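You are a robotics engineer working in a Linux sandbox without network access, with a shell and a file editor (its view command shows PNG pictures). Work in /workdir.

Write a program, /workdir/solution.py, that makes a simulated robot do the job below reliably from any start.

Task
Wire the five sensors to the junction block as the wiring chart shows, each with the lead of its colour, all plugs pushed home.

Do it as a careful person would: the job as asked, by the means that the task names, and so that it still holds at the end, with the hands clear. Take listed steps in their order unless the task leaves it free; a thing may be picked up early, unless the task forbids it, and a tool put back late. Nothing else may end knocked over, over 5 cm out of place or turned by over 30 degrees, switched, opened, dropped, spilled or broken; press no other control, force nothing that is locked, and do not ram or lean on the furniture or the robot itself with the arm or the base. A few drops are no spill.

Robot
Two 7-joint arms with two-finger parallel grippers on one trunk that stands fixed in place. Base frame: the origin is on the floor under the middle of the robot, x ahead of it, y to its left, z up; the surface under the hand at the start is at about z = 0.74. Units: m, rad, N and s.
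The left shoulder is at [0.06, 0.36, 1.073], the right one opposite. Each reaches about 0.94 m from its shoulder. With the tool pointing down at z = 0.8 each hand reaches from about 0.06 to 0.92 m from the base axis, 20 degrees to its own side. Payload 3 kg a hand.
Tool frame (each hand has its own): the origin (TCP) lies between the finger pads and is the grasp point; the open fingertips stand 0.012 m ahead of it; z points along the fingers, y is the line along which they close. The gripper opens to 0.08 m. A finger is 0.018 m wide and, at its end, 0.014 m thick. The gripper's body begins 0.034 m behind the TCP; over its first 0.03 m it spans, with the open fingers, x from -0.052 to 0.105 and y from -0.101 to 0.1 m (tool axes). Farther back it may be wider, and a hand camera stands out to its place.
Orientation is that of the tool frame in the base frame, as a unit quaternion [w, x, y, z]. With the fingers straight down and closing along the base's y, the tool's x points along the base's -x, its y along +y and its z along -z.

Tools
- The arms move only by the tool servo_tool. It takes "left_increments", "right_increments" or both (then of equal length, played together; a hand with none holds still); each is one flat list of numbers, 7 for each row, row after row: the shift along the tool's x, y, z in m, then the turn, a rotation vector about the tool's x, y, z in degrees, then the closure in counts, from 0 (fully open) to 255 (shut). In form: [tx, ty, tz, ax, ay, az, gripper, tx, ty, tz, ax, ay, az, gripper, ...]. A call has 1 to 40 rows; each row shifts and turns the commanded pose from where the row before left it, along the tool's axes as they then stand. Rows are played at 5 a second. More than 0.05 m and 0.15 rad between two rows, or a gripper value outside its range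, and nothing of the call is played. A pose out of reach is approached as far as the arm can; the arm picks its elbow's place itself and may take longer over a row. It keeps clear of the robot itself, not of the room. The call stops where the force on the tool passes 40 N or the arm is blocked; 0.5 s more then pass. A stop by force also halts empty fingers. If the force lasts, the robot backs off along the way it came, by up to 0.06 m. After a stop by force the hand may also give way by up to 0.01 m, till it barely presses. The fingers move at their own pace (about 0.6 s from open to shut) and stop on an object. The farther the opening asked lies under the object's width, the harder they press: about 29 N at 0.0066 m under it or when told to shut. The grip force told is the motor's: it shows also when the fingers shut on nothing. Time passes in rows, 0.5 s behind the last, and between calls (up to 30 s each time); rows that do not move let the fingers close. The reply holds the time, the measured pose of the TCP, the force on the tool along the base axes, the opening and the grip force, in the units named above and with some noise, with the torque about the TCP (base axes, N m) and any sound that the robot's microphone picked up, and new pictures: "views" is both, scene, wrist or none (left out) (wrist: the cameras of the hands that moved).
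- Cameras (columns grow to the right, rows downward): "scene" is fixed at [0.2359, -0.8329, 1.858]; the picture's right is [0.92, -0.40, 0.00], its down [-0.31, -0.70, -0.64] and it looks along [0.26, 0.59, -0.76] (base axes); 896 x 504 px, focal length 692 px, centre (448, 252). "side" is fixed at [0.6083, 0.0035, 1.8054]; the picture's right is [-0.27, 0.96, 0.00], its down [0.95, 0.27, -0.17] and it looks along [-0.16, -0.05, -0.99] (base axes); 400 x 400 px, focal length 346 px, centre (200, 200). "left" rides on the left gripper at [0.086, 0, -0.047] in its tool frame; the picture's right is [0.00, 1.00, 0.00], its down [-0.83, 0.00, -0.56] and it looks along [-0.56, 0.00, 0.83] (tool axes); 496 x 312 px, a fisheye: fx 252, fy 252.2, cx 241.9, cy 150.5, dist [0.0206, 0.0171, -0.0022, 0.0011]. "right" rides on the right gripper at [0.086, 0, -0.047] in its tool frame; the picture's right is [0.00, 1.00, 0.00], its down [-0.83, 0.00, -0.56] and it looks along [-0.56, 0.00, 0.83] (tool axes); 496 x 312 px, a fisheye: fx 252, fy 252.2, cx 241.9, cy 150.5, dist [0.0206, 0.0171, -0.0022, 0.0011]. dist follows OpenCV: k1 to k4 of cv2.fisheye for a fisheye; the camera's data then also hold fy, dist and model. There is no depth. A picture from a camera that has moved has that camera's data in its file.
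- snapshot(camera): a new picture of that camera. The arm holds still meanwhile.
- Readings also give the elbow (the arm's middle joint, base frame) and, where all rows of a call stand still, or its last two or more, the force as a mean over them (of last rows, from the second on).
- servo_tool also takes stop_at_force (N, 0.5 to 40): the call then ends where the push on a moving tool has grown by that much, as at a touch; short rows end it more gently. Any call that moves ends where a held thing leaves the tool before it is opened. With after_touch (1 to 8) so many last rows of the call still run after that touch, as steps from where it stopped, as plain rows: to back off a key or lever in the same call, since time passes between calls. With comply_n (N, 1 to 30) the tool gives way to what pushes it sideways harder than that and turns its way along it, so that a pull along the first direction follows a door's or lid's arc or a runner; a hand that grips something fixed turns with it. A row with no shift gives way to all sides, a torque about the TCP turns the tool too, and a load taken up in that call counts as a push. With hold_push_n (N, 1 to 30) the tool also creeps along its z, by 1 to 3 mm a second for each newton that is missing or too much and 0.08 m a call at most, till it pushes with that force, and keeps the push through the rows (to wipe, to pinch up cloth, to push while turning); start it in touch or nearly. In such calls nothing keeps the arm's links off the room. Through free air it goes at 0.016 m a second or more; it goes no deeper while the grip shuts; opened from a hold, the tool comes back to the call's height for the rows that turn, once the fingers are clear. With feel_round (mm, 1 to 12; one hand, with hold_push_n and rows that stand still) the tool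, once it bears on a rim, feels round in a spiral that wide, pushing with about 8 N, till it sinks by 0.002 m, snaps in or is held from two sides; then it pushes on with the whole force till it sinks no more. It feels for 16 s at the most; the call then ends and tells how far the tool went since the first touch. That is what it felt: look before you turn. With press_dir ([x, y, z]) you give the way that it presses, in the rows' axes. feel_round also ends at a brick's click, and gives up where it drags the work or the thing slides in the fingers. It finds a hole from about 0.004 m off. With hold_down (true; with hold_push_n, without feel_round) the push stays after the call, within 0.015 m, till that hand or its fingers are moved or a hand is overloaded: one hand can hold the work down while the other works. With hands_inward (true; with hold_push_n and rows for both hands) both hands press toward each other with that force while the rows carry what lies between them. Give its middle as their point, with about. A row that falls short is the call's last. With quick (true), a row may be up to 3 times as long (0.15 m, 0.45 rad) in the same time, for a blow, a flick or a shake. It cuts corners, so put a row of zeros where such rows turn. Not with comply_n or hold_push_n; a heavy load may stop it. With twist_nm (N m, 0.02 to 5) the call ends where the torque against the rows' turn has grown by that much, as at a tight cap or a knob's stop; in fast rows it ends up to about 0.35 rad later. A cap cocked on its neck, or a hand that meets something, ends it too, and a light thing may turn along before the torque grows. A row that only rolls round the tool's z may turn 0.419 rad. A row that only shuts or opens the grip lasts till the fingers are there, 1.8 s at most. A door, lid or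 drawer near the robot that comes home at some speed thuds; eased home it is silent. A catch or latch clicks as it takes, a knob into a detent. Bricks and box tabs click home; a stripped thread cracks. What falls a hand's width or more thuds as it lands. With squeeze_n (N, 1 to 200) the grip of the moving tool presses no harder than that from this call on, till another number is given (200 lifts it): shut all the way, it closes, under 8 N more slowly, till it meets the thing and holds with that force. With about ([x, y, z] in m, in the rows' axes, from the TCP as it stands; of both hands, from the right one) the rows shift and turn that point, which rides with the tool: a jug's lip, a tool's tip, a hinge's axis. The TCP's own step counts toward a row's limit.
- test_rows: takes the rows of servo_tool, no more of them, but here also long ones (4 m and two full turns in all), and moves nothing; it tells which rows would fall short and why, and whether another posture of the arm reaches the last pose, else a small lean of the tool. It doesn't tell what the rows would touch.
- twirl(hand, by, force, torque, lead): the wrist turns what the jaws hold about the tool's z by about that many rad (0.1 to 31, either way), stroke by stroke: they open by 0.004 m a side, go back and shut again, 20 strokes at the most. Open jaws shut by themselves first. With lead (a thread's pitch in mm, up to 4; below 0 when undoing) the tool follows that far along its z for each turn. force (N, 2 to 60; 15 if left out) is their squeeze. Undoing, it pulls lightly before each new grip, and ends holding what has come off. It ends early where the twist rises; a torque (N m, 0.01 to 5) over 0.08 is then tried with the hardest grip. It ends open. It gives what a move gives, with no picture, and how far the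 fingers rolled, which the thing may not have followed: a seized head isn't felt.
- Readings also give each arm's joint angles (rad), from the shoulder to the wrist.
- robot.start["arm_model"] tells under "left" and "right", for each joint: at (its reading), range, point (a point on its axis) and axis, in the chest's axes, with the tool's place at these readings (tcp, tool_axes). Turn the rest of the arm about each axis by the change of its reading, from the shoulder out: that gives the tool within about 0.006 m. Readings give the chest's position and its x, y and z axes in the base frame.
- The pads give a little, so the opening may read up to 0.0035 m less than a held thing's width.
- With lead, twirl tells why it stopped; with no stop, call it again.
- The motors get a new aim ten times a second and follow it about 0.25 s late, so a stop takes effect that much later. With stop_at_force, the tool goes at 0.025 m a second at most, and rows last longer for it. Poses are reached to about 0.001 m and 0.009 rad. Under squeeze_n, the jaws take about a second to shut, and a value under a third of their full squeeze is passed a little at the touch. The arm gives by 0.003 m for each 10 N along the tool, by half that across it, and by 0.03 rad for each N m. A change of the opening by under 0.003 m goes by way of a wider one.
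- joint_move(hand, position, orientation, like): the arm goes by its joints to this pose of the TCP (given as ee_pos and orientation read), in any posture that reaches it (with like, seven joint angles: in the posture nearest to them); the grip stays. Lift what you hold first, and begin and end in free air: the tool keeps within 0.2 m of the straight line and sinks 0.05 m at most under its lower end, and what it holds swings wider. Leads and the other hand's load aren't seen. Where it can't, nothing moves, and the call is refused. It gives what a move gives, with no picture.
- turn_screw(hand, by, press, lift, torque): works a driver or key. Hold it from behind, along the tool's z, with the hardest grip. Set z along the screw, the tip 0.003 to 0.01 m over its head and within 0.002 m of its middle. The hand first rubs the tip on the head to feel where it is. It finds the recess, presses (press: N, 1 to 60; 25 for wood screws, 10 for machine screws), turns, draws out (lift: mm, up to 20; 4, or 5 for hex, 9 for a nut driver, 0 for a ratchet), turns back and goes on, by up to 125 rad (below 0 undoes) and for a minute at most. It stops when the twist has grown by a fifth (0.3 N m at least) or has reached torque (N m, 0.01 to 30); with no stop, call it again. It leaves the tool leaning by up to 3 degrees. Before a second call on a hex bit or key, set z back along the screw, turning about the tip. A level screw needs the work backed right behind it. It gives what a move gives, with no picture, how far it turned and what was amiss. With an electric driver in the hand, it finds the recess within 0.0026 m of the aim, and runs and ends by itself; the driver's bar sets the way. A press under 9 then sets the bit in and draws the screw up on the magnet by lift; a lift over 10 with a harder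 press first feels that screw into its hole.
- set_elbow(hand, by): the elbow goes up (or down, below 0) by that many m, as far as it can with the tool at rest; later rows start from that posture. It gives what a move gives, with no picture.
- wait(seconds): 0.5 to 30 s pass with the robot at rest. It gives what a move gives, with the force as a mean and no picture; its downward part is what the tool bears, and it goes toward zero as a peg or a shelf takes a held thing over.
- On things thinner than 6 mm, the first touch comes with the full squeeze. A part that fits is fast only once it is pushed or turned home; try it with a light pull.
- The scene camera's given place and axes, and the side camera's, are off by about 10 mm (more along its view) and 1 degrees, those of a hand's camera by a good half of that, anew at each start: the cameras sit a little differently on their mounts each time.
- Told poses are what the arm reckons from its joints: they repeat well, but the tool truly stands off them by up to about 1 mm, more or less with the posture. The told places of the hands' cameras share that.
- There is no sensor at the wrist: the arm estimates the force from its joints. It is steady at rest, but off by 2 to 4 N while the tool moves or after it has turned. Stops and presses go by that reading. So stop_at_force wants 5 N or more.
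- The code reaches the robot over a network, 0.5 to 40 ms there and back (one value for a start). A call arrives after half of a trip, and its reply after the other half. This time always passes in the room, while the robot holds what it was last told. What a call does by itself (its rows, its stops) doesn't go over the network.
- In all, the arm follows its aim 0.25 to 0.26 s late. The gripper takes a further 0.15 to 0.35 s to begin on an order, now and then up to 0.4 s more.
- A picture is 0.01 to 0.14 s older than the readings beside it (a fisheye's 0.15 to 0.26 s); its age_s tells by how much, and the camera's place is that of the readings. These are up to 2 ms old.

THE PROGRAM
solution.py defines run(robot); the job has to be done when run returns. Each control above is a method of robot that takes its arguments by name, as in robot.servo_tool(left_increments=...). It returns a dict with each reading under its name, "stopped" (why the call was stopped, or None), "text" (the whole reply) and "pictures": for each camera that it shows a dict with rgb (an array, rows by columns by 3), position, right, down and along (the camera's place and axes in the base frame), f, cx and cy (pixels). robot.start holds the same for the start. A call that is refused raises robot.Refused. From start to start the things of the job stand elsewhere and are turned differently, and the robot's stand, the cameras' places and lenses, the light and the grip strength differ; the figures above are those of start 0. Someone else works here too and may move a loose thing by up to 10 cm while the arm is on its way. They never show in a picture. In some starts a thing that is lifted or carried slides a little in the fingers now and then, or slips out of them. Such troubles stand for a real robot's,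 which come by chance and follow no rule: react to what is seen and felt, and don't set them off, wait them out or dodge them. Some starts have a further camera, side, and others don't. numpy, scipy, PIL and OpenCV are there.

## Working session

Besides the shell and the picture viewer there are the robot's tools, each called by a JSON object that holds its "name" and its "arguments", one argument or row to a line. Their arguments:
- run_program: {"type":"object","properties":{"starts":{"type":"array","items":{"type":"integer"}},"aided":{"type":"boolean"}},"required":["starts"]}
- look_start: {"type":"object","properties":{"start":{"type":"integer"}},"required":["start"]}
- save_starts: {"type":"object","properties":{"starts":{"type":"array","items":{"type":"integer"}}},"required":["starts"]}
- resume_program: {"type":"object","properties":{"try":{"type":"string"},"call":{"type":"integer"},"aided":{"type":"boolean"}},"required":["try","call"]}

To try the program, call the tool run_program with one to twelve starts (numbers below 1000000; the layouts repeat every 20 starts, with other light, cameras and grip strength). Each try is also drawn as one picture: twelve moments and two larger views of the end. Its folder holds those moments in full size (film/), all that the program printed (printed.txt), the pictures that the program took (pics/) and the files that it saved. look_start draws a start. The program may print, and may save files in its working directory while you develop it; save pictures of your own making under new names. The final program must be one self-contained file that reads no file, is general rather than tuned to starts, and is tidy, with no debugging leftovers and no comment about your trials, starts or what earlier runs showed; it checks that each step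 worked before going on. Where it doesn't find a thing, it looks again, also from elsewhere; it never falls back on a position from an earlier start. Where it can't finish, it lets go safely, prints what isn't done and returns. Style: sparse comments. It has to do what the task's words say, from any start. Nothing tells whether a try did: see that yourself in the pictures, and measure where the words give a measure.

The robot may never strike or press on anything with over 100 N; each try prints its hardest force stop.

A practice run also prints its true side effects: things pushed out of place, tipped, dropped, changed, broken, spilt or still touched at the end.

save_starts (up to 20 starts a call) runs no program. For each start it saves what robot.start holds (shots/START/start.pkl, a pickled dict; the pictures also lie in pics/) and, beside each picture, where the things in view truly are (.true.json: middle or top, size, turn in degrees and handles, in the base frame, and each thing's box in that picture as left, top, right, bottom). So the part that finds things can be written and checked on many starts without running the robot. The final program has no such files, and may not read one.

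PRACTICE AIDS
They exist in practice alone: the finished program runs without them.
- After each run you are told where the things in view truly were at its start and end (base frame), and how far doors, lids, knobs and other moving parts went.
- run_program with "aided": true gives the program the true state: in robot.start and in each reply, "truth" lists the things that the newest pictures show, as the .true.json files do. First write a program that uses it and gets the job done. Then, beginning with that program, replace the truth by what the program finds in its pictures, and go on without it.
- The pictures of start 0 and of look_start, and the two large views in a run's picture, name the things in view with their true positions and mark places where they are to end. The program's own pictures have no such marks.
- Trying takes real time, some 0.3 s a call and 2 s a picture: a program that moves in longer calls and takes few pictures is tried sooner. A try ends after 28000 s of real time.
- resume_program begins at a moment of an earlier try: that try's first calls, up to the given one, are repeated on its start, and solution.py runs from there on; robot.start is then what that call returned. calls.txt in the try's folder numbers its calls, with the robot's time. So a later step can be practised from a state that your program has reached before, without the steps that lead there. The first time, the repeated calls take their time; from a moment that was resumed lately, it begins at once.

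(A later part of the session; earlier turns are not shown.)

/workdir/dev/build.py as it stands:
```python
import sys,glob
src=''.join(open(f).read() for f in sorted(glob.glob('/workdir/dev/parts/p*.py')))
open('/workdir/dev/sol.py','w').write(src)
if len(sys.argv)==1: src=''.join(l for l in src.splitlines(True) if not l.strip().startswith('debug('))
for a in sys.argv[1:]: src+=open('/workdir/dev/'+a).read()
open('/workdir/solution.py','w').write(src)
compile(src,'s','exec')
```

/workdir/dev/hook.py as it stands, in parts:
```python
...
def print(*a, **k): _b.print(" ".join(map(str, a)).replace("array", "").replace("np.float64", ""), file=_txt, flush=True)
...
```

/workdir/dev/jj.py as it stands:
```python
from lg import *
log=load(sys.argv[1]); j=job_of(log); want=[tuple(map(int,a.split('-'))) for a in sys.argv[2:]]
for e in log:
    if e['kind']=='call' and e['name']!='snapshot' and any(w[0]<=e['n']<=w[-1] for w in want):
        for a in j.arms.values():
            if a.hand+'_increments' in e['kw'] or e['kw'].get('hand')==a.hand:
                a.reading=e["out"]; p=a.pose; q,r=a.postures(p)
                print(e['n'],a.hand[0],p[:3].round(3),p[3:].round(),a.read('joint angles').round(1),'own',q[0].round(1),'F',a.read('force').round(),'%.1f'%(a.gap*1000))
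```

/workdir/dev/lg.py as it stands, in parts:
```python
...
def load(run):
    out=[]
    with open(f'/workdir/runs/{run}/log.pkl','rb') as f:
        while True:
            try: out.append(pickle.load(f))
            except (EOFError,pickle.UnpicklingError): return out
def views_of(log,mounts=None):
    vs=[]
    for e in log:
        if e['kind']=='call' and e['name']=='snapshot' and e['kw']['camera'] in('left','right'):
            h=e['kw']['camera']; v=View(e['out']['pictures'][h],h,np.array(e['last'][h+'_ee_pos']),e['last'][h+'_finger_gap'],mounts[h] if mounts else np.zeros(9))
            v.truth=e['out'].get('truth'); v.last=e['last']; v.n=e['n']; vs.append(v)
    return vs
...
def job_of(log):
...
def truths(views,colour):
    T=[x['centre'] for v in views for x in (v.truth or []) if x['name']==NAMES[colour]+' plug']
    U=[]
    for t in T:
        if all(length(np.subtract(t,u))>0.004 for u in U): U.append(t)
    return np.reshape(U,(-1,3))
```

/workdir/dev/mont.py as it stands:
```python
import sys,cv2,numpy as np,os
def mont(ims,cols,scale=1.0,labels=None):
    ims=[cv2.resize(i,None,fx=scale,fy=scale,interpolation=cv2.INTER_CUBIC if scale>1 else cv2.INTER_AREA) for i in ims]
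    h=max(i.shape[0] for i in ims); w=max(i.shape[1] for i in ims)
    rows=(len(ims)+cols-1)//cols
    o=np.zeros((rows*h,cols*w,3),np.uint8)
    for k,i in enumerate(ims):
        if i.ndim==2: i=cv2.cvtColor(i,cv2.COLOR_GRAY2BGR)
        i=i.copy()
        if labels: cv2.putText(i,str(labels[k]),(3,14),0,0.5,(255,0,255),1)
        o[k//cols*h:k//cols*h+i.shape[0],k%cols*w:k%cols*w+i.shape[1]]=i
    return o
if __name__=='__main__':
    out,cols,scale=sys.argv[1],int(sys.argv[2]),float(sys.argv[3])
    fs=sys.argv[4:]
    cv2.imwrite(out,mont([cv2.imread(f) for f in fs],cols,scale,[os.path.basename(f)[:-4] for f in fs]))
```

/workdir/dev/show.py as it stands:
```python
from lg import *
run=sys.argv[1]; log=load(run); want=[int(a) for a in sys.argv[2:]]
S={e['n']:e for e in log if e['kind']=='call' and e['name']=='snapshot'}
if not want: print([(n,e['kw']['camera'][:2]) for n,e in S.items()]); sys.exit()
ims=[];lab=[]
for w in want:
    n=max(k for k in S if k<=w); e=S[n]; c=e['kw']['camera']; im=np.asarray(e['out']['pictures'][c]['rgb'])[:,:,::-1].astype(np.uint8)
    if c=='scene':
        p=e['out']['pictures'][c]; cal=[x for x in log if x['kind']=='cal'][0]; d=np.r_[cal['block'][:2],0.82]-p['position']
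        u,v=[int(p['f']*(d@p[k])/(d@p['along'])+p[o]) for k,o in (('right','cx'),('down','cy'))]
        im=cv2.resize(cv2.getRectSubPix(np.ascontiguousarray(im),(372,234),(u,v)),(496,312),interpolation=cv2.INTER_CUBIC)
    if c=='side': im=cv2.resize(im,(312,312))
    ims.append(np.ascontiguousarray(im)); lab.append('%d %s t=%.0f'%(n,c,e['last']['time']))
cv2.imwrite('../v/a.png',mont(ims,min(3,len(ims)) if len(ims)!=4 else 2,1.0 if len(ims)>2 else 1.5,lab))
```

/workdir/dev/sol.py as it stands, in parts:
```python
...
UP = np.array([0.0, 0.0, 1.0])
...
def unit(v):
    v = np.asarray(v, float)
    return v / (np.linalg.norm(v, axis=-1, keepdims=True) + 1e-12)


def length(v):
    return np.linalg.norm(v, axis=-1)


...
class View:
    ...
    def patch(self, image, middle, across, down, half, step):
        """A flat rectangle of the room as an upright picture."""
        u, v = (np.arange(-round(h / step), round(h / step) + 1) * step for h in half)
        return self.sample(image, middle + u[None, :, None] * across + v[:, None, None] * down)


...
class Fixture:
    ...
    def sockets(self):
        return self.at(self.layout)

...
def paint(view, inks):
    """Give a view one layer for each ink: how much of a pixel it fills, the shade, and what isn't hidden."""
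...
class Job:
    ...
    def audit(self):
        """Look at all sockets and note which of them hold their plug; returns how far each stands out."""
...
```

{"name": "resume_program", "arguments": {
  "try": "023_start12",
  "call": 371
}}

```text
start 12: the program ran to its end; ended at 756 s after 20 calls; force stops 3, the hardest at 40 N; side effects: none; picture: runs/024_start12/film.png
truly, at the start (base frame, m): yellow lead middle [0.661, -0.364, 0.743]; yellow plug middle [0.698, -0.256, 0.747], turned 146.0 degrees; yellow plug middle [0.74, -0.281, 0.747], turned -29.0 degrees; orange lead middle [0.564, 0.229, 0.744]; orange plug middle [0.542, 0.116, 0.747], turned 176.0 degrees; orange plug middle [0.567, 0.122, 0.747], turned -10.0 degrees; green lead middle [0.719, 0.265, 0.743]; green plug middle [0.699, 0.153, 0.747], turned 178.0 degrees; green plug middle [0.747, 0.154, 0.747], turned 168.0 degrees; purple lead middle [0.488, -0.379, 0.743]; purple plug middle [0.491, -0.265, 0.747], turned 164.0 degrees; purple plug middle [0.537, -0.276, 0.747], turned -11.0 degrees; black lead middle [0.617, 0.237, 0.744]; black plug middle [0.616, 0.125, 0.747], turned 8.0 degrees; black plug middle [0.661, 0.13, 0.747], turned 13.0 degrees
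truly, at the end (base frame, m): yellow lead middle [0.663, -0.365, 0.743]; yellow plug middle [0.7, -0.257, 0.747], turned -6.0 degrees; yellow plug middle [0.74, -0.281, 0.747], turned -29.0 degrees; orange lead middle [0.763, 0.301, 0.747]; orange plug middle [0.665, 0.253, 0.747], turned 132.0 degrees; orange plug middle [0.675, 0.237, 0.747], turned 128.0 degrees; green lead middle [0.72, 0.265, 0.743]; green plug middle [0.699, 0.153, 0.747], turned 174.0 degrees; green plug middle [0.747, 0.154, 0.747], turned 171.0 degrees; purple lead middle [0.709, 0.03, 0.81]; purple plug middle [0.764, -0.08, 0.808], turned 100.0 degrees; purple plug middle [0.633, -0.025, 0.789], turned -32.0 degrees; black lead middle [0.701, -0.142, 0.904]; black plug middle [0.762, -0.17, 0.813], turned -22.0 degrees; black plug middle [0.632, -0.122, 0.787], turned -174.0 degrees; wiring chart middle [0.97, 0.074, 0.873], turned -96.0 degrees
```

{"name": "resume_program", "arguments": {
  "try": "023_start12",
  "call": 371,
  "aided": true
}}

```text
start 12: the program ran to its end; ended at 756 s after 20 calls; force stops 0; side effects: none; picture: runs/025_start12/film.png
truly, at the start (base frame, m): yellow lead middle [0.661, -0.364, 0.743]; yellow plug middle [0.698, -0.256, 0.747], turned 146.0 degrees; yellow plug middle [0.74, -0.281, 0.747], turned -29.0 degrees; orange lead middle [0.564, 0.229, 0.744]; orange plug middle [0.542, 0.116, 0.747], turned 176.0 degrees; orange plug middle [0.567, 0.122, 0.747], turned -10.0 degrees; green lead middle [0.719, 0.265, 0.743]; green plug middle [0.699, 0.153, 0.747], turned 178.0 degrees; green plug middle [0.747, 0.154, 0.747], turned 168.0 degrees; purple lead middle [0.488, -0.379, 0.743]; purple plug middle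 [0.491, -0.265, 0.747], turned 164.0 degrees; purple plug middle [0.537, -0.276, 0.747], turned -11.0 degrees; black lead middle [0.617, 0.237, 0.744]; black plug middle [0.616, 0.125, 0.747], turned 8.0 degrees; black plug middle [0.661, 0.13, 0.747], turned 13.0 degrees
truly, at the end (base frame, m): yellow lead middle [0.663, -0.365, 0.743]; yellow plug middle [0.7, -0.257, 0.747], turned -6.0 degrees; yellow plug middle [0.74, -0.281, 0.747], turned -29.0 degrees; orange lead middle [0.763, 0.301, 0.747]; orange plug middle [0.665, 0.253, 0.747], turned 132.0 degrees; orange plug middle [0.675, 0.237, 0.747], turned 128.0 degrees; green lead middle [0.72, 0.265, 0.743]; green plug middle [0.699, 0.153, 0.747], turned 174.0 degrees; green plug middle [0.747, 0.154, 0.747], turned 171.0 degrees; purple lead middle [0.722, 0.025, 0.853]; purple plug middle [0.767, -0.079, 0.815], turned 72.0 degrees; purple plug middle [0.633, -0.025, 0.789], turned -31.0 degrees; black lead middle [0.701, -0.142, 0.904]; black plug middle [0.762, -0.17, 0.813], turned -22.0 degrees; black plug middle [0.632, -0.122, 0.787], turned -174.0 degrees; wiring chart middle [0.97, 0.074, 0.873], turned -96.0 degrees
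```

```bash
cd /workdir/dev && python3 mkres.py 023_start18 00333 'home = L.pose
L.look()
L.jaws(LOOSE, 2)
for back, up in ((0, 0), (0.015, 0.001), (0.03, 0.002), (0.05, 0.003), (0.065, 0.026), (0.08, 0.05)):
    L.move(drawn_back(home, back, up), speed=0.08, rest=1); L.look(); robot.snapshot(camera="scene"); print(back, L.read("force"), L.gap)'
```

```text
(no output)
```

{"name": "resume_program", "arguments": {
  "try": "023_start18",
  "call": 358,
  "aided": true
}}

```text
start 18: the program ran to its end; ended at 707 s after 20 calls; force stops 1, the hardest at 40 N; side effects: none; picture: runs/026_start18/film.png
truly, at the start (base frame, m): yellow lead middle [0.588, -0.316, 0.743]; yellow plug middle [0.605, -0.203, 0.747], turned 157.0 degrees; yellow plug middle [0.65, -0.22, 0.747], turned -18.0 degrees; orange lead middle [0.401, 0.234, 0.744]; orange plug middle [0.375, 0.124, 0.747], turned 179.0 degrees; orange plug middle [0.415, 0.122, 0.747], turned 176.0 degrees; green lead middle [0.661, 0.328, 0.743]; green plug middle [0.635, 0.217, 0.747], turned 175.0 degrees; green plug middle [0.683, 0.215, 0.747], turned 165.0 degrees; purple lead middle [0.462, -0.32, 0.743]; purple plug middle [0.462, -0.206, 0.747], turned 165.0 degrees; purple plug middle [0.509, -0.216, 0.747], turned -10.0 degrees; black lead middle [0.438, 0.308, 0.743]; black plug middle [0.39, 0.203, 0.747], turned -7.0 degrees; black plug middle [0.448, 0.193, 0.747], turned 168.0 degrees; wiring chart middle [0.872, 0.037, 0.873], turned -84.0 degrees
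truly, at the end (base frame, m): yellow lead middle [0.59, -0.317, 0.743]; yellow plug middle [0.616, -0.207, 0.747], turned 148.0 degrees; yellow plug middle [0.65, -0.22, 0.747], turned -17.0 degrees; orange lead middle [0.427, 0.325, 0.743]; orange plug middle [0.378, 0.225, 0.747], turned -3.0 degrees; orange plug middle [0.407, 0.214, 0.747], turned 131.0 degrees; green lead middle [0.572, -0.03, 0.897]; green plug middle [0.662, 0.0, 0.813], turned 83.0 degrees; green plug middle [0.483, -0.024, 0.787], turned 103.0 degrees; purple lead middle [0.632, 0.067, 0.811]; purple plug middle [0.701, -0.038, 0.767], turned 127.0 degrees; purple plug middle [0.533, 0.025, 0.788], turned -7.0 degrees; black lead middle [0.611, -0.04, 0.863]; black plug middle [0.532, -0.072, 0.787], turned -165.0 degrees; black plug middle [0.662, -0.12, 0.813], turned -144.0 degrees; wiring chart middle [0.872, 0.037, 0.873], turned -84.0 degrees
```

```bash
cd /workdir/dev && cut -c1-200 ../runs/026_start18/out.txt ../runs/025_start12/out.txt ../runs/024_start12/out.txt; python3 show.py 026_start18 1 4 7 10 13 16 19 11 17
```

```text
0 t=0 survey [0 0 0 0] [ 0.5072 -0.0001 -0.0642] 0.7403466284137 ['B1 to X5', 'B2 to X1', 'B3 to X7', 'B4 to X2', 'B5 to X4'] [([ 0.2,  0.3, -0.1]), ([-0.2, -0.3,  0.1])]
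0 [ 0.5 -1.4 -1.8] 0.026
0.015 [-1.9 -2.3 -1.8] 0.026
0.03 [-0.8 -3.  -0.3] 0.0257
0.05 [-0.9 -4.7 -1.1] 0.0257
0.065 [-2.  -7.2 -3.8] 0.0253
   [18 t=707] heard: pop
0.08 [-0.6  0.8 -1.1] 0.026
0 t=0 survey [0 0 0 0] [ 0.6069 -0.0503  0.0755] 0.7402238191423365 ['B1 to X5', 'B2 to X1', 'B3 to X7', 'B4 to X2', 'B5 to X4'] [([0.2, 0.3, 0.4]), ([-0.2, -0.3, -0.4])]
0 [-0.2  0.8  0.7] 0.0256
0.015 [-1.1  0.1  0.1] 0.0256
0.03 [ 2.  -0.2  1.5] 0.0256
0.05 [-0.5 -3.1  0. ] 0.0255
0.065 [-2.4 -6.9 -3.6] 0.0245
   [18 t=756] heard: pop
0.08 [1.6 2.4 0.6] 0.0258
0 t=0 survey [0 0 0 0] [ 0.6069 -0.0503  0.0755] 0.7402238191423365 ['B1 to X5', 'B2 to X1', 'B3 to X7', 'B4 to X2', 'B5 to X4'] [([0.2, 0.3, 0.4]), ([-0.2, -0.3, -0.4])]
0 [-0.4  0.8  0.8] 0.0256
0.015 [-1.1  0.2  0.3] 0.0256
0.03 [ 2.1 -0.2  1.5] 0.0256
0.05 [-0.5 -3.3 -0.3] 0.0255
0.065 [-2.1 -7.1 -3.5] 0.0245
   [18 t=756] heard: pop
0.08 [ 1.6  0.9 -1. ] 0.026Traceback (most recent call last):
  File "/workdir/dev/show.py", line 13, in <module>
    ims.append(np.ascontiguousarray(im)); lab.append('%d %s t=%.0f'%(n,c,e['last']['time']))
                                                                         ~~~~~~~~~^^^^^^^^
KeyError: 'time'
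```

View /workdir/v/a.png

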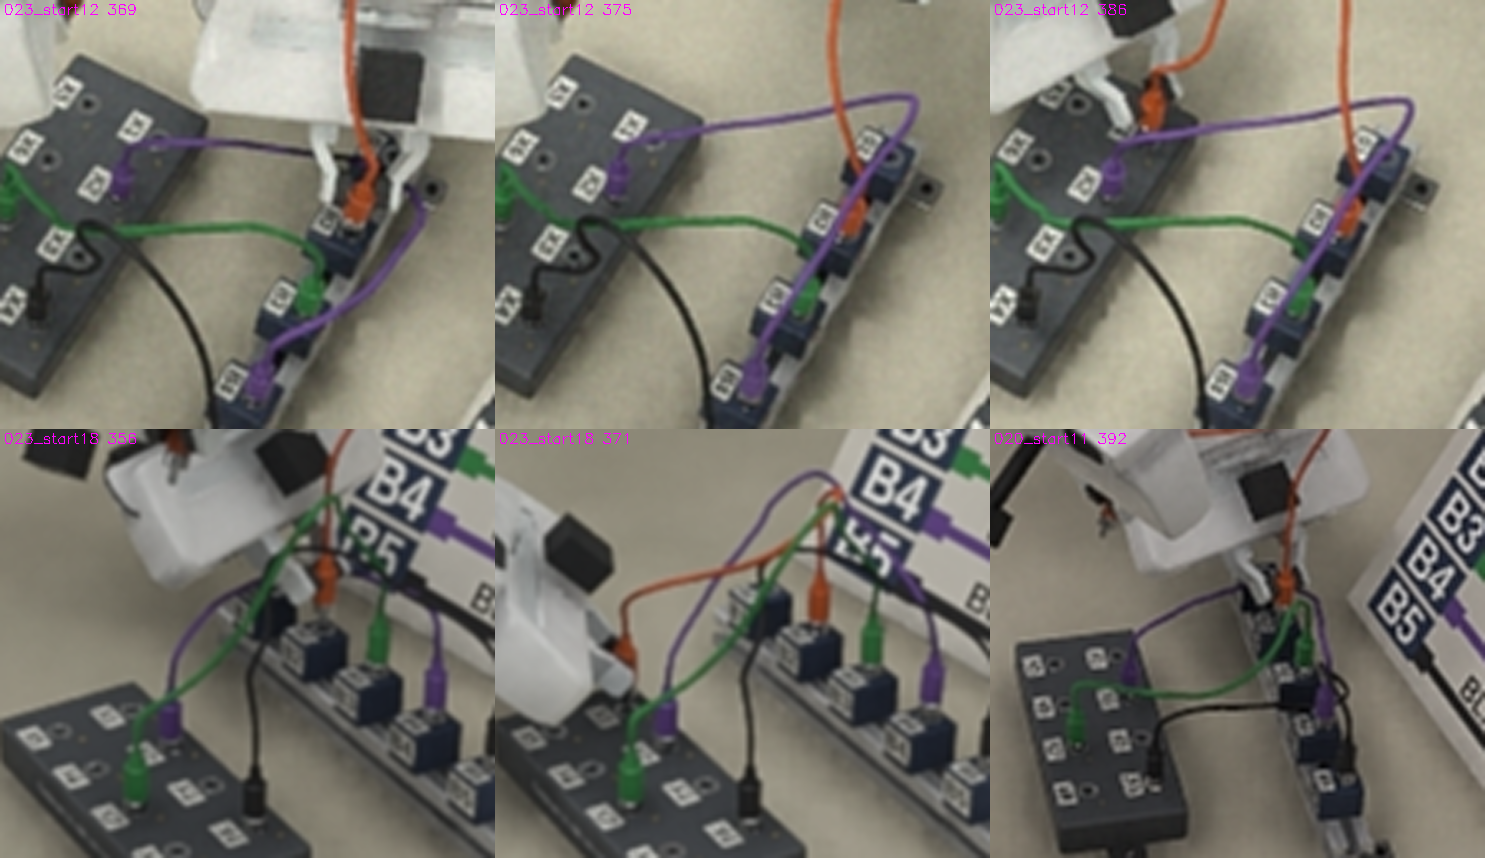

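```bash
cd /workdir/dev && sed -i "s/e\['last'\]\['time'\]/e['last'].get('time',0)/" show.py && cat > t.py <<'EOF'
from lg import *
ims=[];lab=[]
for run in ('026_start18','025_start12'):
    log=load(run)
    for e in log:
        if e['kind']=='call' and e['name']=='snapshot' and e['n'] in (1,4,10,16):
            im=np.asarray(e['out']['pictures']['left']['rgb'])[:,:,::-1].astype(np.uint8)
            ims.append(cv2.resize(im[152:312,132:352],None,fx=1.6,fy=1.6,interpolation=cv2.INTER_CUBIC)); lab.append('%s %d'%(run,e['n']))
cv2.imwrite('../v/a.png',mont(ims,4,1.0,lab))
EOF
python3 t.py
```

```text
(no output)
```

View /workdir/v/a.png

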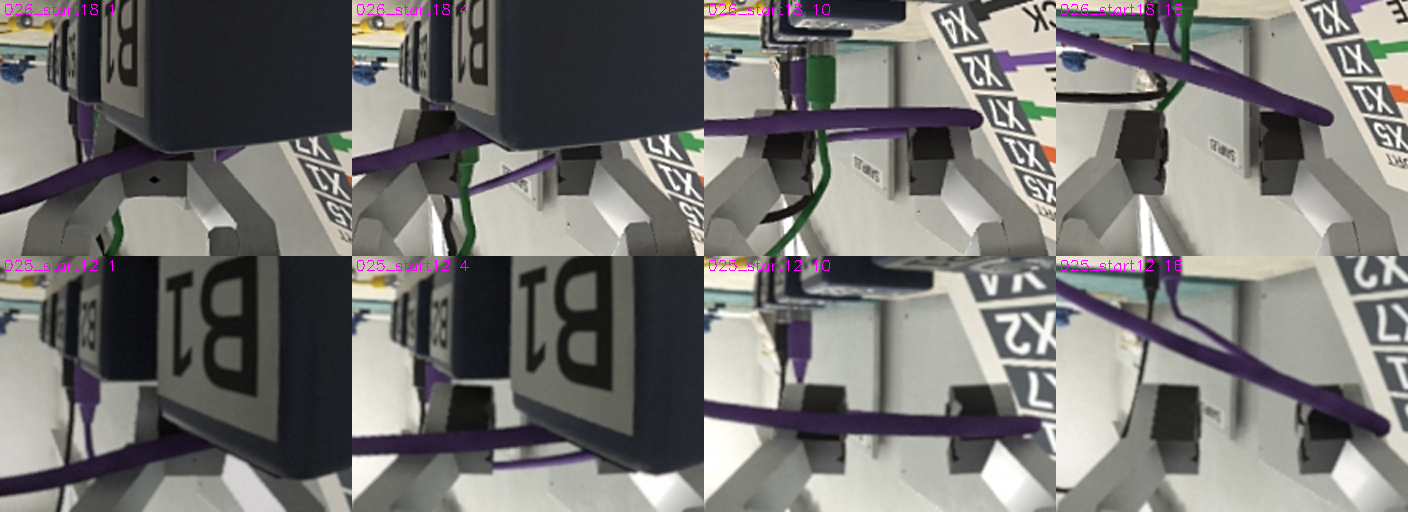

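```bash
cd /workdir/dev && python3 mkres.py 023_start18 00333 'home = L.pose
L.look()
L.jaws(LOOSE, 2)
for back, up in ((0, 0), (0.025, 0.001), (0.025, 0.04), (0.025, 0.08), (0.025, 0.11), (0.025, 0.15)):
    L.move(drawn_back(home, back, up), speed=0.08, rest=1); L.look(); robot.snapshot(camera="scene"); print(back, up, L.read("force"), L.gap)'
```

```text
(no output)
```

{"name": "resume_program", "arguments": {
  "try": "023_start18",
  "call": 358,
  "aided": true
}}

```text
start 18: the program ran to its end; ended at 708 s after 20 calls; force stops 1, the hardest at 40 N; side effects: none; picture: runs/027_start18/film.png
truly, at the start (base frame, m): yellow lead middle [0.588, -0.316, 0.743]; yellow plug middle [0.605, -0.203, 0.747], turned 157.0 degrees; yellow plug middle [0.65, -0.22, 0.747], turned -18.0 degrees; orange lead middle [0.401, 0.234, 0.744]; orange plug middle [0.375, 0.124, 0.747], turned 179.0 degrees; orange plug middle [0.415, 0.122, 0.747], turned 176.0 degrees; green lead middle [0.661, 0.328, 0.743]; green plug middle [0.635, 0.217, 0.747], turned 175.0 degrees; green plug middle [0.683, 0.215, 0.747], turned 165.0 degrees; purple lead middle [0.462, -0.32, 0.743]; purple plug middle [0.462, -0.206, 0.747], turned 165.0 degrees; purple plug middle [0.509, -0.216, 0.747], turned -10.0 degrees; black lead middle [0.438, 0.308, 0.743]; black plug middle [0.39, 0.203, 0.747], turned -7.0 degrees; black plug middle [0.448, 0.193, 0.747], turned 168.0 degrees; wiring chart middle [0.872, 0.037, 0.873], turned -84.0 degrees
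truly, at the end (base frame, m): yellow lead middle [0.59, -0.317, 0.743]; yellow plug middle [0.616, -0.207, 0.747], turned 148.0 degrees; yellow plug middle [0.65, -0.22, 0.747], turned -17.0 degrees; orange lead middle [0.427, 0.325, 0.743]; orange plug middle [0.378, 0.225, 0.747], turned -3.0 degrees; orange plug middle [0.407, 0.214, 0.747], turned 131.0 degrees; green lead middle [0.573, -0.029, 0.897]; green plug middle [0.662, -0.001, 0.813], turned 83.0 degrees; green plug middle [0.483, -0.024, 0.787], turned 103.0 degrees; purple lead middle [0.629, 0.03, 0.876]; purple plug middle [0.662, -0.059, 0.816], turned 70.0 degrees; purple plug middle [0.533, 0.024, 0.79], turned -6.0 degrees; black lead middle [0.612, -0.04, 0.864]; black plug middle [0.532, -0.072, 0.787], turned -165.0 degrees; black plug middle [0.662, -0.12, 0.813], turned -144.0 degrees; wiring chart middle [0.872, 0.037, 0.873], turned -84.0 degrees
```

{"name": "resume_program", "arguments": {
  "try": "023_start12",
  "call": 371,
  "aided": true
}}

```text
start 12: the program ran to its end; ended at 757 s after 20 calls; force stops 0; side effects: none; picture: runs/028_start12/film.png
truly, at the start (base frame, m): yellow lead middle [0.661, -0.364, 0.743]; yellow plug middle [0.698, -0.256, 0.747], turned 146.0 degrees; yellow plug middle [0.74, -0.281, 0.747], turned -29.0 degrees; orange lead middle [0.564, 0.229, 0.744]; orange plug middle [0.542, 0.116, 0.747], turned 176.0 degrees; orange plug middle [0.567, 0.122, 0.747], turned -10.0 degrees; green lead middle [0.719, 0.265, 0.743]; green plug middle [0.699, 0.153, 0.747], turned 178.0 degrees; green plug middle [0.747, 0.154, 0.747], turned 168.0 degrees; purple lead middle [0.488, -0.379, 0.743]; purple plug middle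 [0.491, -0.265, 0.747], turned 164.0 degrees; purple plug middle [0.537, -0.276, 0.747], turned -11.0 degrees; black lead middle [0.617, 0.237, 0.744]; black plug middle [0.616, 0.125, 0.747], turned 8.0 degrees; black plug middle [0.661, 0.13, 0.747], turned 13.0 degrees
truly, at the end (base frame, m): yellow lead middle [0.663, -0.365, 0.743]; yellow plug middle [0.7, -0.257, 0.747], turned -6.0 degrees; yellow plug middle [0.74, -0.281, 0.747], turned -29.0 degrees; orange lead middle [0.763, 0.301, 0.747]; orange plug middle [0.665, 0.253, 0.747], turned 132.0 degrees; orange plug middle [0.675, 0.237, 0.747], turned 128.0 degrees; green lead middle [0.72, 0.265, 0.743]; green plug middle [0.699, 0.153, 0.747], turned 174.0 degrees; green plug middle [0.747, 0.154, 0.747], turned 171.0 degrees; purple lead middle [0.807, -0.039, 0.837]; purple plug middle [0.762, -0.108, 0.815], turned 59.0 degrees; purple plug middle [0.716, 0.0, 0.753], turned 8.0 degrees; black lead middle [0.701, -0.142, 0.904]; black plug middle [0.762, -0.17, 0.813], turned -22.0 degrees; black plug middle [0.632, -0.122, 0.787], turned -174.0 degrees; wiring chart middle [0.97, 0.074, 0.873], turned -96.0 degrees
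```

```bash
cd /workdir/dev && tail -qn+2 ../runs/027_start18/out.txt ../runs/028_start12/out.txt | cut -c1-100; sed -i "s/'026_start18','025_start12'/'027_start18','028_start12'/; s/(1,4,10,16)/(10,13,16,19)/" t.py; python3 t.py
```

```text
0 0 [ 0.5 -1.4 -1.7] 0.026
0.025 0.001 [-1.  -2.9 -2. ] 0.0257
0.025 0.04 [-1.9 -2.8 -0.4] 0.026
0.025 0.08 [-1.8 -3.1 -2.5] 0.0255
0.025 0.11 [-3.4 -5.1 -5.3] 0.0253
   [18 t=708] stopped in row 6 (left hand): the force on the tool passed its limit at 40 N (the read
0.025 0.15 [1.  0.4 0.2] 0.026
0 0 [-0.5  0.8  0.5] 0.0256
0.025 0.001 [-0.7 -1.   1.2] 0.0256
0.025 0.04 [-1.3 -0.7 -1.6] 0.0255
0.025 0.08 [-1.9 -2.1 -3. ] 0.0253
0.025 0.11 [-3.4 -4.4 -5.3] 0.0245
   [18 t=757] heard: pop
0.025 0.15 [ 1.6 -0.1 -0.7] 0.026
```

View /workdir/v/a.png

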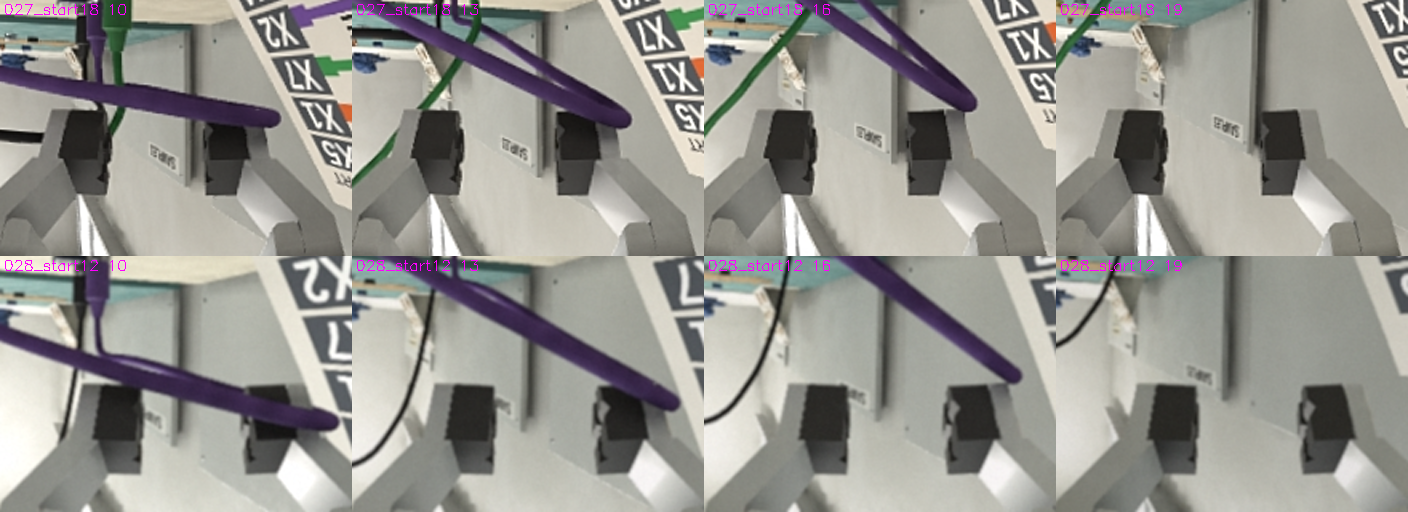

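```bash
cd /workdir/dev && python3 mkres.py 023_start18 00333 'home = L.pose
L.jaws(LOOSE, 2)
calm = L.read("force")
way = [drawn_back(home, 0.05, 0.003), drawn_back(home), drawn_back(home, 0.1, 0.11)]
for i in range(4):
    stop = L.move(*way, speed=0.025, stop_at_force=5)
    pull = L.read("force") - calm
    print(stop, _mm(L.pose - home)[:3], pull, L.gap); L.look()
    if not stop: break
    L.move(shifted(L.pose, 0.05 * unit(pull * [1, 1, 0]) + 0.01 * UP), speed=0.08, rest=3)
    print(L.read("force") - calm); L.look()
    way = [shifted(L.pose, 0.1 * UP)]
robot.snapshot(camera="scene")'; cat > t.py <<'EOF'
from lg import *
ims=[];lab=[]
for run in sys.argv[1:]:
    log=load(run); print(''.join(l[:150].rstrip()+'\n' for l in open(f'/workdir/runs/{run}/out.txt').readlines()[1:]))
    for e in log:
        if e['kind']=='call' and e['name']=='snapshot' and e['kw']['camera']=='left':
            im=np.asarray(e['out']['pictures']['left']['rgb'])[:,:,::-1].astype(np.uint8)
            ims.append(np.ascontiguousarray(im[:,82:402])); lab.append('%s %d'%(run,e['n']))
cv2.imwrite('../v/a.png',mont(ims[:8],min(4,len(ims)) if len(ims)!=6 else 3,1.0,lab))
EOF
```

```text
(no output)
```

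{"name": "resume_program", "arguments": {
  "try": "023_start18",
  "call": 358,
  "aided": true
}}

```text
start 18: the program ran to its end; ended at 709 s after 8 calls; force stops 0; side effects: none; picture: runs/029_start18/film.png
truly, at the start (base frame, m): yellow lead middle [0.588, -0.316, 0.743]; yellow plug middle [0.605, -0.203, 0.747], turned 157.0 degrees; yellow plug middle [0.65, -0.22, 0.747], turned -18.0 degrees; orange lead middle [0.401, 0.234, 0.744]; orange plug middle [0.375, 0.124, 0.747], turned 179.0 degrees; orange plug middle [0.415, 0.122, 0.747], turned 176.0 degrees; green lead middle [0.661, 0.328, 0.743]; green plug middle [0.635, 0.217, 0.747], turned 175.0 degrees; green plug middle [0.683, 0.215, 0.747], turned 165.0 degrees; purple lead middle [0.462, -0.32, 0.743]; purple plug middle [0.462, -0.206, 0.747], turned 165.0 degrees; purple plug middle [0.509, -0.216, 0.747], turned -10.0 degrees; black lead middle [0.438, 0.308, 0.743]; black plug middle [0.39, 0.203, 0.747], turned -7.0 degrees; black plug middle [0.448, 0.193, 0.747], turned 168.0 degrees; wiring chart middle [0.872, 0.037, 0.873], turned -84.0 degrees
truly, at the end (base frame, m): yellow lead middle [0.59, -0.317, 0.743]; yellow plug middle [0.616, -0.207, 0.747], turned 148.0 degrees; yellow plug middle [0.65, -0.22, 0.747], turned -17.0 degrees; orange lead middle [0.427, 0.325, 0.743]; orange plug middle [0.378, 0.225, 0.747], turned -3.0 degrees; orange plug middle [0.407, 0.214, 0.747], turned 131.0 degrees; green lead middle [0.573, -0.029, 0.897]; green plug middle [0.662, -0.001, 0.813], turned 83.0 degrees; green plug middle [0.483, -0.024, 0.787], turned 103.0 degrees; purple lead middle [0.633, 0.04, 0.841]; purple plug middle [0.662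, -0.058, 0.814], turned 70.0 degrees; purple plug middle [0.532, 0.024, 0.787], turned -8.0 degrees; black lead middle [0.612, -0.04, 0.863]; black plug middle [0.532, -0.072, 0.787], turned -165.0 degrees; black plug middle [0.662, -0.12, 0.813], turned -144.0 degrees; wiring chart middle [0.872, 0.037, 0.873], turned -84.0 degrees
```

{"name": "resume_program", "arguments": {
  "try": "023_start12",
  "call": 371,
  "aided": true
}}

```text
start 12: the program ran to its end; ended at 759 s after 8 calls; force stops 0; side effects: none; picture: runs/030_start12/film.png
truly, at the start (base frame, m): yellow lead middle [0.661, -0.364, 0.743]; yellow plug middle [0.698, -0.256, 0.747], turned 146.0 degrees; yellow plug middle [0.74, -0.281, 0.747], turned -29.0 degrees; orange lead middle [0.564, 0.229, 0.744]; orange plug middle [0.542, 0.116, 0.747], turned 176.0 degrees; orange plug middle [0.567, 0.122, 0.747], turned -10.0 degrees; green lead middle [0.719, 0.265, 0.743]; green plug middle [0.699, 0.153, 0.747], turned 178.0 degrees; green plug middle [0.747, 0.154, 0.747], turned 168.0 degrees; purple lead middle [0.488, -0.379, 0.743]; purple plug middle [0.491, -0.265, 0.747], turned 164.0 degrees; purple plug middle [0.537, -0.276, 0.747], turned -11.0 degrees; black lead middle [0.617, 0.237, 0.744]; black plug middle [0.616, 0.125, 0.747], turned 8.0 degrees; black plug middle [0.661, 0.13, 0.747], turned 13.0 degrees
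truly, at the end (base frame, m): yellow lead middle [0.663, -0.365, 0.743]; yellow plug middle [0.7, -0.257, 0.747], turned -6.0 degrees; yellow plug middle [0.74, -0.281, 0.747], turned -29.0 degrees; orange lead middle [0.763, 0.301, 0.747]; orange plug middle [0.665, 0.253, 0.747], turned 132.0 degrees; orange plug middle [0.675, 0.237, 0.747], turned 128.0 degrees; green lead middle [0.72, 0.265, 0.743]; green plug middle [0.699, 0.153, 0.747], turned 174.0 degrees; green plug middle [0.747, 0.154, 0.747], turned 171.0 degrees; purple lead middle [0.739, -0.012, 0.839]; purple plug middle [0.762, -0.108, 0.814], turned 60.0 degrees; purple plug middle [0.633, -0.025, 0.788], turned -32.0 degrees; black lead middle [0.701, -0.142, 0.904]; black plug middle [0.762, -0.17, 0.813], turned -22.0 degrees; black plug middle [0.632, -0.122, 0.787], turned -174.0 degrees; wiring chart middle [0.97, 0.074, 0.873], turned -96.0 degrees
```

```bash
cd /workdir/dev && python3 t.py 029_start18 030_start12
```

```text
   [2 t=702] stopped in row 14 (left hand): the force on the tool changed by as much as was asked; the commanded pose now lies on the row's line, as f
stopped in row 14 (left hand): the force on the tool changed by as much as was asked; the commanded pose now lies on the row's line, as far along as t
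[-0.7  3.2  3.4]
None [-57.3  13.9 153. ] [-0.3  0.6  0.4] 0.026

   [2 t=752] stopped in row 18 (left hand): the force on the tool changed by as much as was asked; the commanded pose now lies on the row's line, as f
stopped in row 18 (left hand): the force on the tool changed by as much as was asked; the commanded pose now lies on the row's line, as far along as t
[ 1.9  0.4 -2.3]
None [ -6.7 -11.4 170.7] [ 2.9 -1.   2. ] 0.026
```

View /workdir/v/a.png

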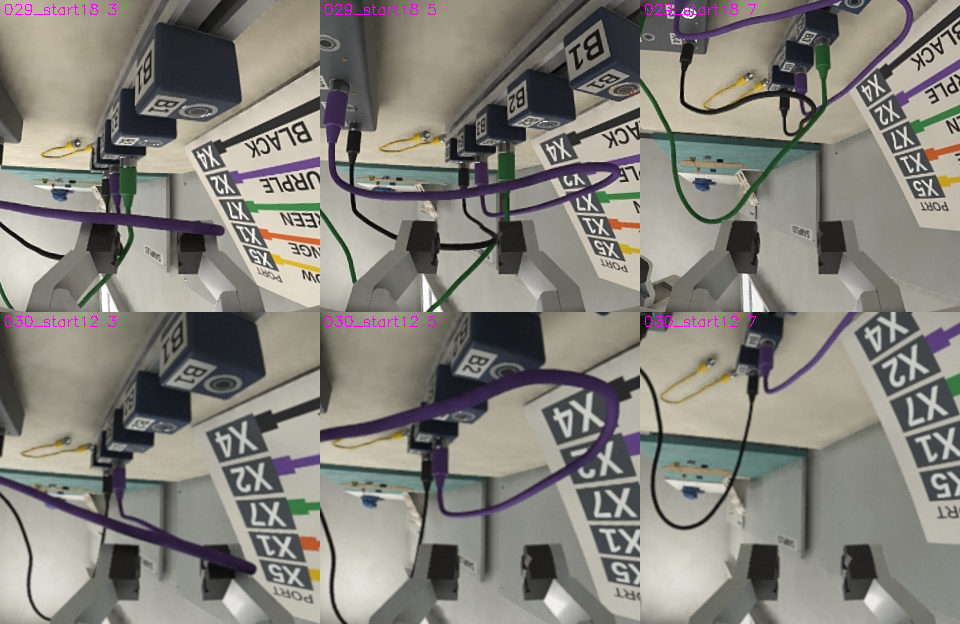

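```bash
cd /workdir/dev && cat > t.py <<'EOF'
from lg import *
for run,col,ns in (('023_start18','purple',(459,481,502)),('023_start18','black',(560,600,623,645)),('023_start12','purple',(476,505)),('020_start11','purple',(480,))):
    log=load(run); last={}
    for e in log:
        if e['kind']=='call':
            T=[x for x in e['out'].get('truth') or [] if x['name']==col+' plug']
            if len(T)==2: last=T
            if e['n'] in ns: print(run,e['n'],[(x['centre'],x['tilt']) for x in last])
EOF
python3 t.py; python3 jj.py 023_start18 462-468 | cut -c1-170; grep -h audit ../runs/023_*/out.txt | sed 's/ | / /g; s/ 0\.\([0-9][0-9]\) /:\1 /g'
```

```text
023_start18 459 [([0.662, -0.062, 0.818], 4), ([0.533, 0.024, 0.789], 2)]
023_start18 481 [([0.675, -0.053, 0.817], 36), ([0.533, 0.024, 0.789], 2)]
023_start18 502 [([0.687, -0.065, 0.761], 36), ([0.533, 0.024, 0.789], 2)]
023_start18 560 [([0.532, -0.072, 0.787], 1), ([0.662, -0.119, 0.814], 3)]
023_start18 600 [([0.532, -0.072, 0.787], 1), ([0.662, -0.119, 0.814], 3)]
023_start18 623 [([0.532, -0.072, 0.787], 1), ([0.662, -0.119, 0.814], 3)]
023_start18 645 [([0.532, -0.072, 0.787], 1), ([0.662, -0.119, 0.814], 3)]
023_start12 476 [([0.761, -0.111, 0.817], 2), ([0.632, -0.026, 0.79], 1)]
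023_start12 505 [([0.762, -0.11, 0.813], 1), ([0.633, -0.027, 0.788], 3)]
020_start11 480 [([0.712, -0.16, 0.816], 2), ([0.583, -0.075, 0.788], 3)]
462 r [ 0.645 -0.1    0.968] [245. -30.  -0.] [-0.1  0.3  0.5  2.1  0.5  0.4 -1.2] own [ 0.2  0.3  0.2  2.1  0.7  0.5 -1.3] F [ 1. -2. -0.] 25.7
463 r [ 0.65  -0.086  0.895] [245. -30.   0.] [-0.1  0.5  0.5  2.1  0.5  0.3 -1.3] own [ 0.2  0.5  0.3  2.1  0.8  0.3 -1.4] F [ 1. -3.  0.] 25.7
464 r [ 0.659 -0.066  0.849] [245. -30.   0.] [ 0.   0.6  0.4  2.   0.5  0.2 -1.2] own [ 0.2  0.6  0.3  2.   0.7  0.3 -1.4] F [-2. -2.  2.] 26.0
465 r [ 0.661 -0.065  0.849] [245. -30.   0.] [ 0.   0.6  0.5  2.   0.5  0.2 -1.2] own [ 0.2  0.6  0.3  2.   0.7  0.3 -1.4] F [-0. -1.  2.] 8.1
466 r [ 0.661 -0.066  0.83 ] [245. -30.   0.] [ 0.   0.7  0.5  2.   0.5  0.2 -1.3] own [ 0.1  0.6  0.4  2.   0.7  0.2 -1.4] F [-2. -3.  4.] 4.2
467 r [ 0.661 -0.067  0.831] [245. -30.   0.] [ 0.   0.7  0.5  2.   0.5  0.2 -1.3] own [ 0.1  0.6  0.4  2.   0.7  0.2 -1.4] F [-0. -0.  0.] 26.0
468 r [ 0.643 -0.099  0.943] [245. -30.  -0.] [-0.1  0.4  0.5  2.1  0.5  0.4 -1.2] own [ 0.2  0.3  0.2  2.1  0.7  0.4 -1.4] F [-1.  1. -2.] 26.0
477 t=926 audit y0+:62 -0.6 y1+:59 0.0 o0+:61 -0.6 o1+:60 0.2 g0+:54 -0.6 g1+:52 -0.4 p0+:52 1.4 p1+:60 2.8 b0+:50 -1.0 b1+:57 0.4
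506 t=992 audit y0+:60 -0.8 y1+:58 -0.2 o0+:60 -0.6 o1+:56 0.0 g0+:57 -0.4 g1+:49 0.2 p0+:49 -1.0 p1+:61 -0.6 b0+:55 -1.4 b1+:60 0.4
446 t=857 audit y0+:66 -0.4 y1+:64 -0.4 o0+:66 -0.8 o1+:69 -0.4 g0+:62 -1.0 g1+:64 -0.6 p0+:63 -1.4 p1+:61 -0.8 b0+:60 -1.2 b1+:67 -0.8
420 t=805 audit y0+:63 -0.2 y1+:62 -0.4 o0+:64 -0.4 o1+:64 -0.2 g0+:63 -0.2 g1+:59 -0.4 p0+:65 -0.8 p1+:63 -1.4 b0+:57 -0.6 b1+:65 -1.2
443 t=888 audit y0+:64 -0.8 y1+:56 -1.0 o0+:65 -0.6 o1+:61 -0.8 g0+:56 -1.4 g1+:53 0.0 p0+:58 -2.0 p1+:56 -1.2 b0+:53 -1.0 b1+:60 0.8
460 t=890 audit y0+:55 -0.2 y1+:63 -0.4 o0+:67 -0.6 o1+:68 0.0 g0+:63 -0.6 g1+:61 -0.2 p0+:57 0.6 p1+:64 4.2 b0+:59 -0.2 b1+:68 0.8
481 t=932 audit y0+:54 0.0 y1+:63 -1.0 o0+:67 -0.6 o1+:68 -0.2 g0+:65 -0.8 g1+:56 -0.4 p0+:57 0.8 p1+:29 9.0 b0+:62 1.0 b1+:53 1.0
502 t=974 audit y0+:58 -0.2 y1+:60 -0.4 o0+:66 0.0 o1+:61 -2.0 g0+:66 -0.8 g1+:54 -1.2 p0+:58 0.6 p1+:17 3.4 b0+:63 -0.8 b1+:69 -0.6
624 t=1210 audit y0+:64 0.6 y1+:58 0.2 o0+:67 0.0 o1+:69 -0.2 g0+:53 -0.6 g1+:58 -0.4 p0+:52 -0.8 p1+:66 -1.2 b0+:43 6.2 b1+:57 0.8
646 t=1257 audit y0+:65 0.2 y1+:59 -0.4 o0+:66 -0.4 o1+:68 0.2 g0+:53 -0.4 g1+:56 -0.4 p0+:51 -0.2 p1+:64 -1.2 b0+:45 -2.0 b1+:51 0.6
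466 t=917 audit y0+:56 -1.2 y1+:62 -1.2 o0+:63 -1.2 o1+:64 -2.0 g0+:60 -1.4 g1+:59 -1.2 p0+:61 -1.2 p1+:63 -2.0 b0+:53 -1.4 b1+:67 -0.8
```

```bash
cd /workdir/dev && cat > au.py <<'EOF'
from lg import *
import os,re
def audits(pats):
    """(name, job, six views, true rises in mm) for every audit."""
    for pat in pats:
      for run in sorted(glob.glob('/workdir/runs/'+pat)):
        run=run.split('/')[-1]; f=f'/tmp/au2_{run}.pkl'
        if not os.path.exists(f):
            log=load(run); sets=[]
            for n in [int(l.split()[0]) for l in open(f'/workdir/runs/{run}/out.txt') if ' audit ' in l]:
                sets.append([x for x in log if x['kind']=='call' and x['name']=='snapshot' and x['n']<=n][-6:])
            pickle.dump(([log[0]]+[x for x in log if x['kind']=='cal'],sets),open(f,'wb'))
        log,sets=pickle.load(open(f,'rb')); j=job_of(log)
        for S in sets:
            V=[paint(v,j.inks) for v in views_of(S,j.mounts)]; T=[]
            for l in j.leads:
                t=truths(V,l.colour)
                for k,s in enumerate(l.sockets):
                    near=t[length((t-s)[:,:2])<0.004]
                    T.append((near[0,2]-(0.7873,0.8133)[k])*1000 if len(near) else np.nan if len(t)==2 else 0)
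            yield run[1:3]+'_'+run[9:]+':%d'%S[-1]['n'],j,V,np.array(T)
EOF
cat > t.py <<'EOF'
from au import *
rows=[]
for name,j,V,T in audits(['023_start12','023_start18']):
    if name not in('23_12:477','23_18:624'): continue
    for l,k in ((3,0),(3,1),(2,1),(4,0)) if '477' in name else ((4,0),(4,1),(0,0),(1,1)):
        s=j.leads[l].sockets[k]; r=[]
        for v in V:
            a=unit(np.cross(s-v.position,UP))
            im=np.ascontiguousarray(v.patch(v.rgb,s+0.02*UP,a,-UP,(0.015,0.032),0.00025)[:,:,::-1].astype(np.uint8))
            for h in (0,0.0088,0.031,0.041): y=int((0.052-h)/0.00025); im[y,:10]=(0,0,255)
            r.append(im)
        rows.append(np.hstack(r))
cv2.imwrite('../v/a.png',np.hstack([np.vstack(rows[:4]),np.vstack(rows[4:])]))
EOF
python3 t.py
```

```text
(no output)
```

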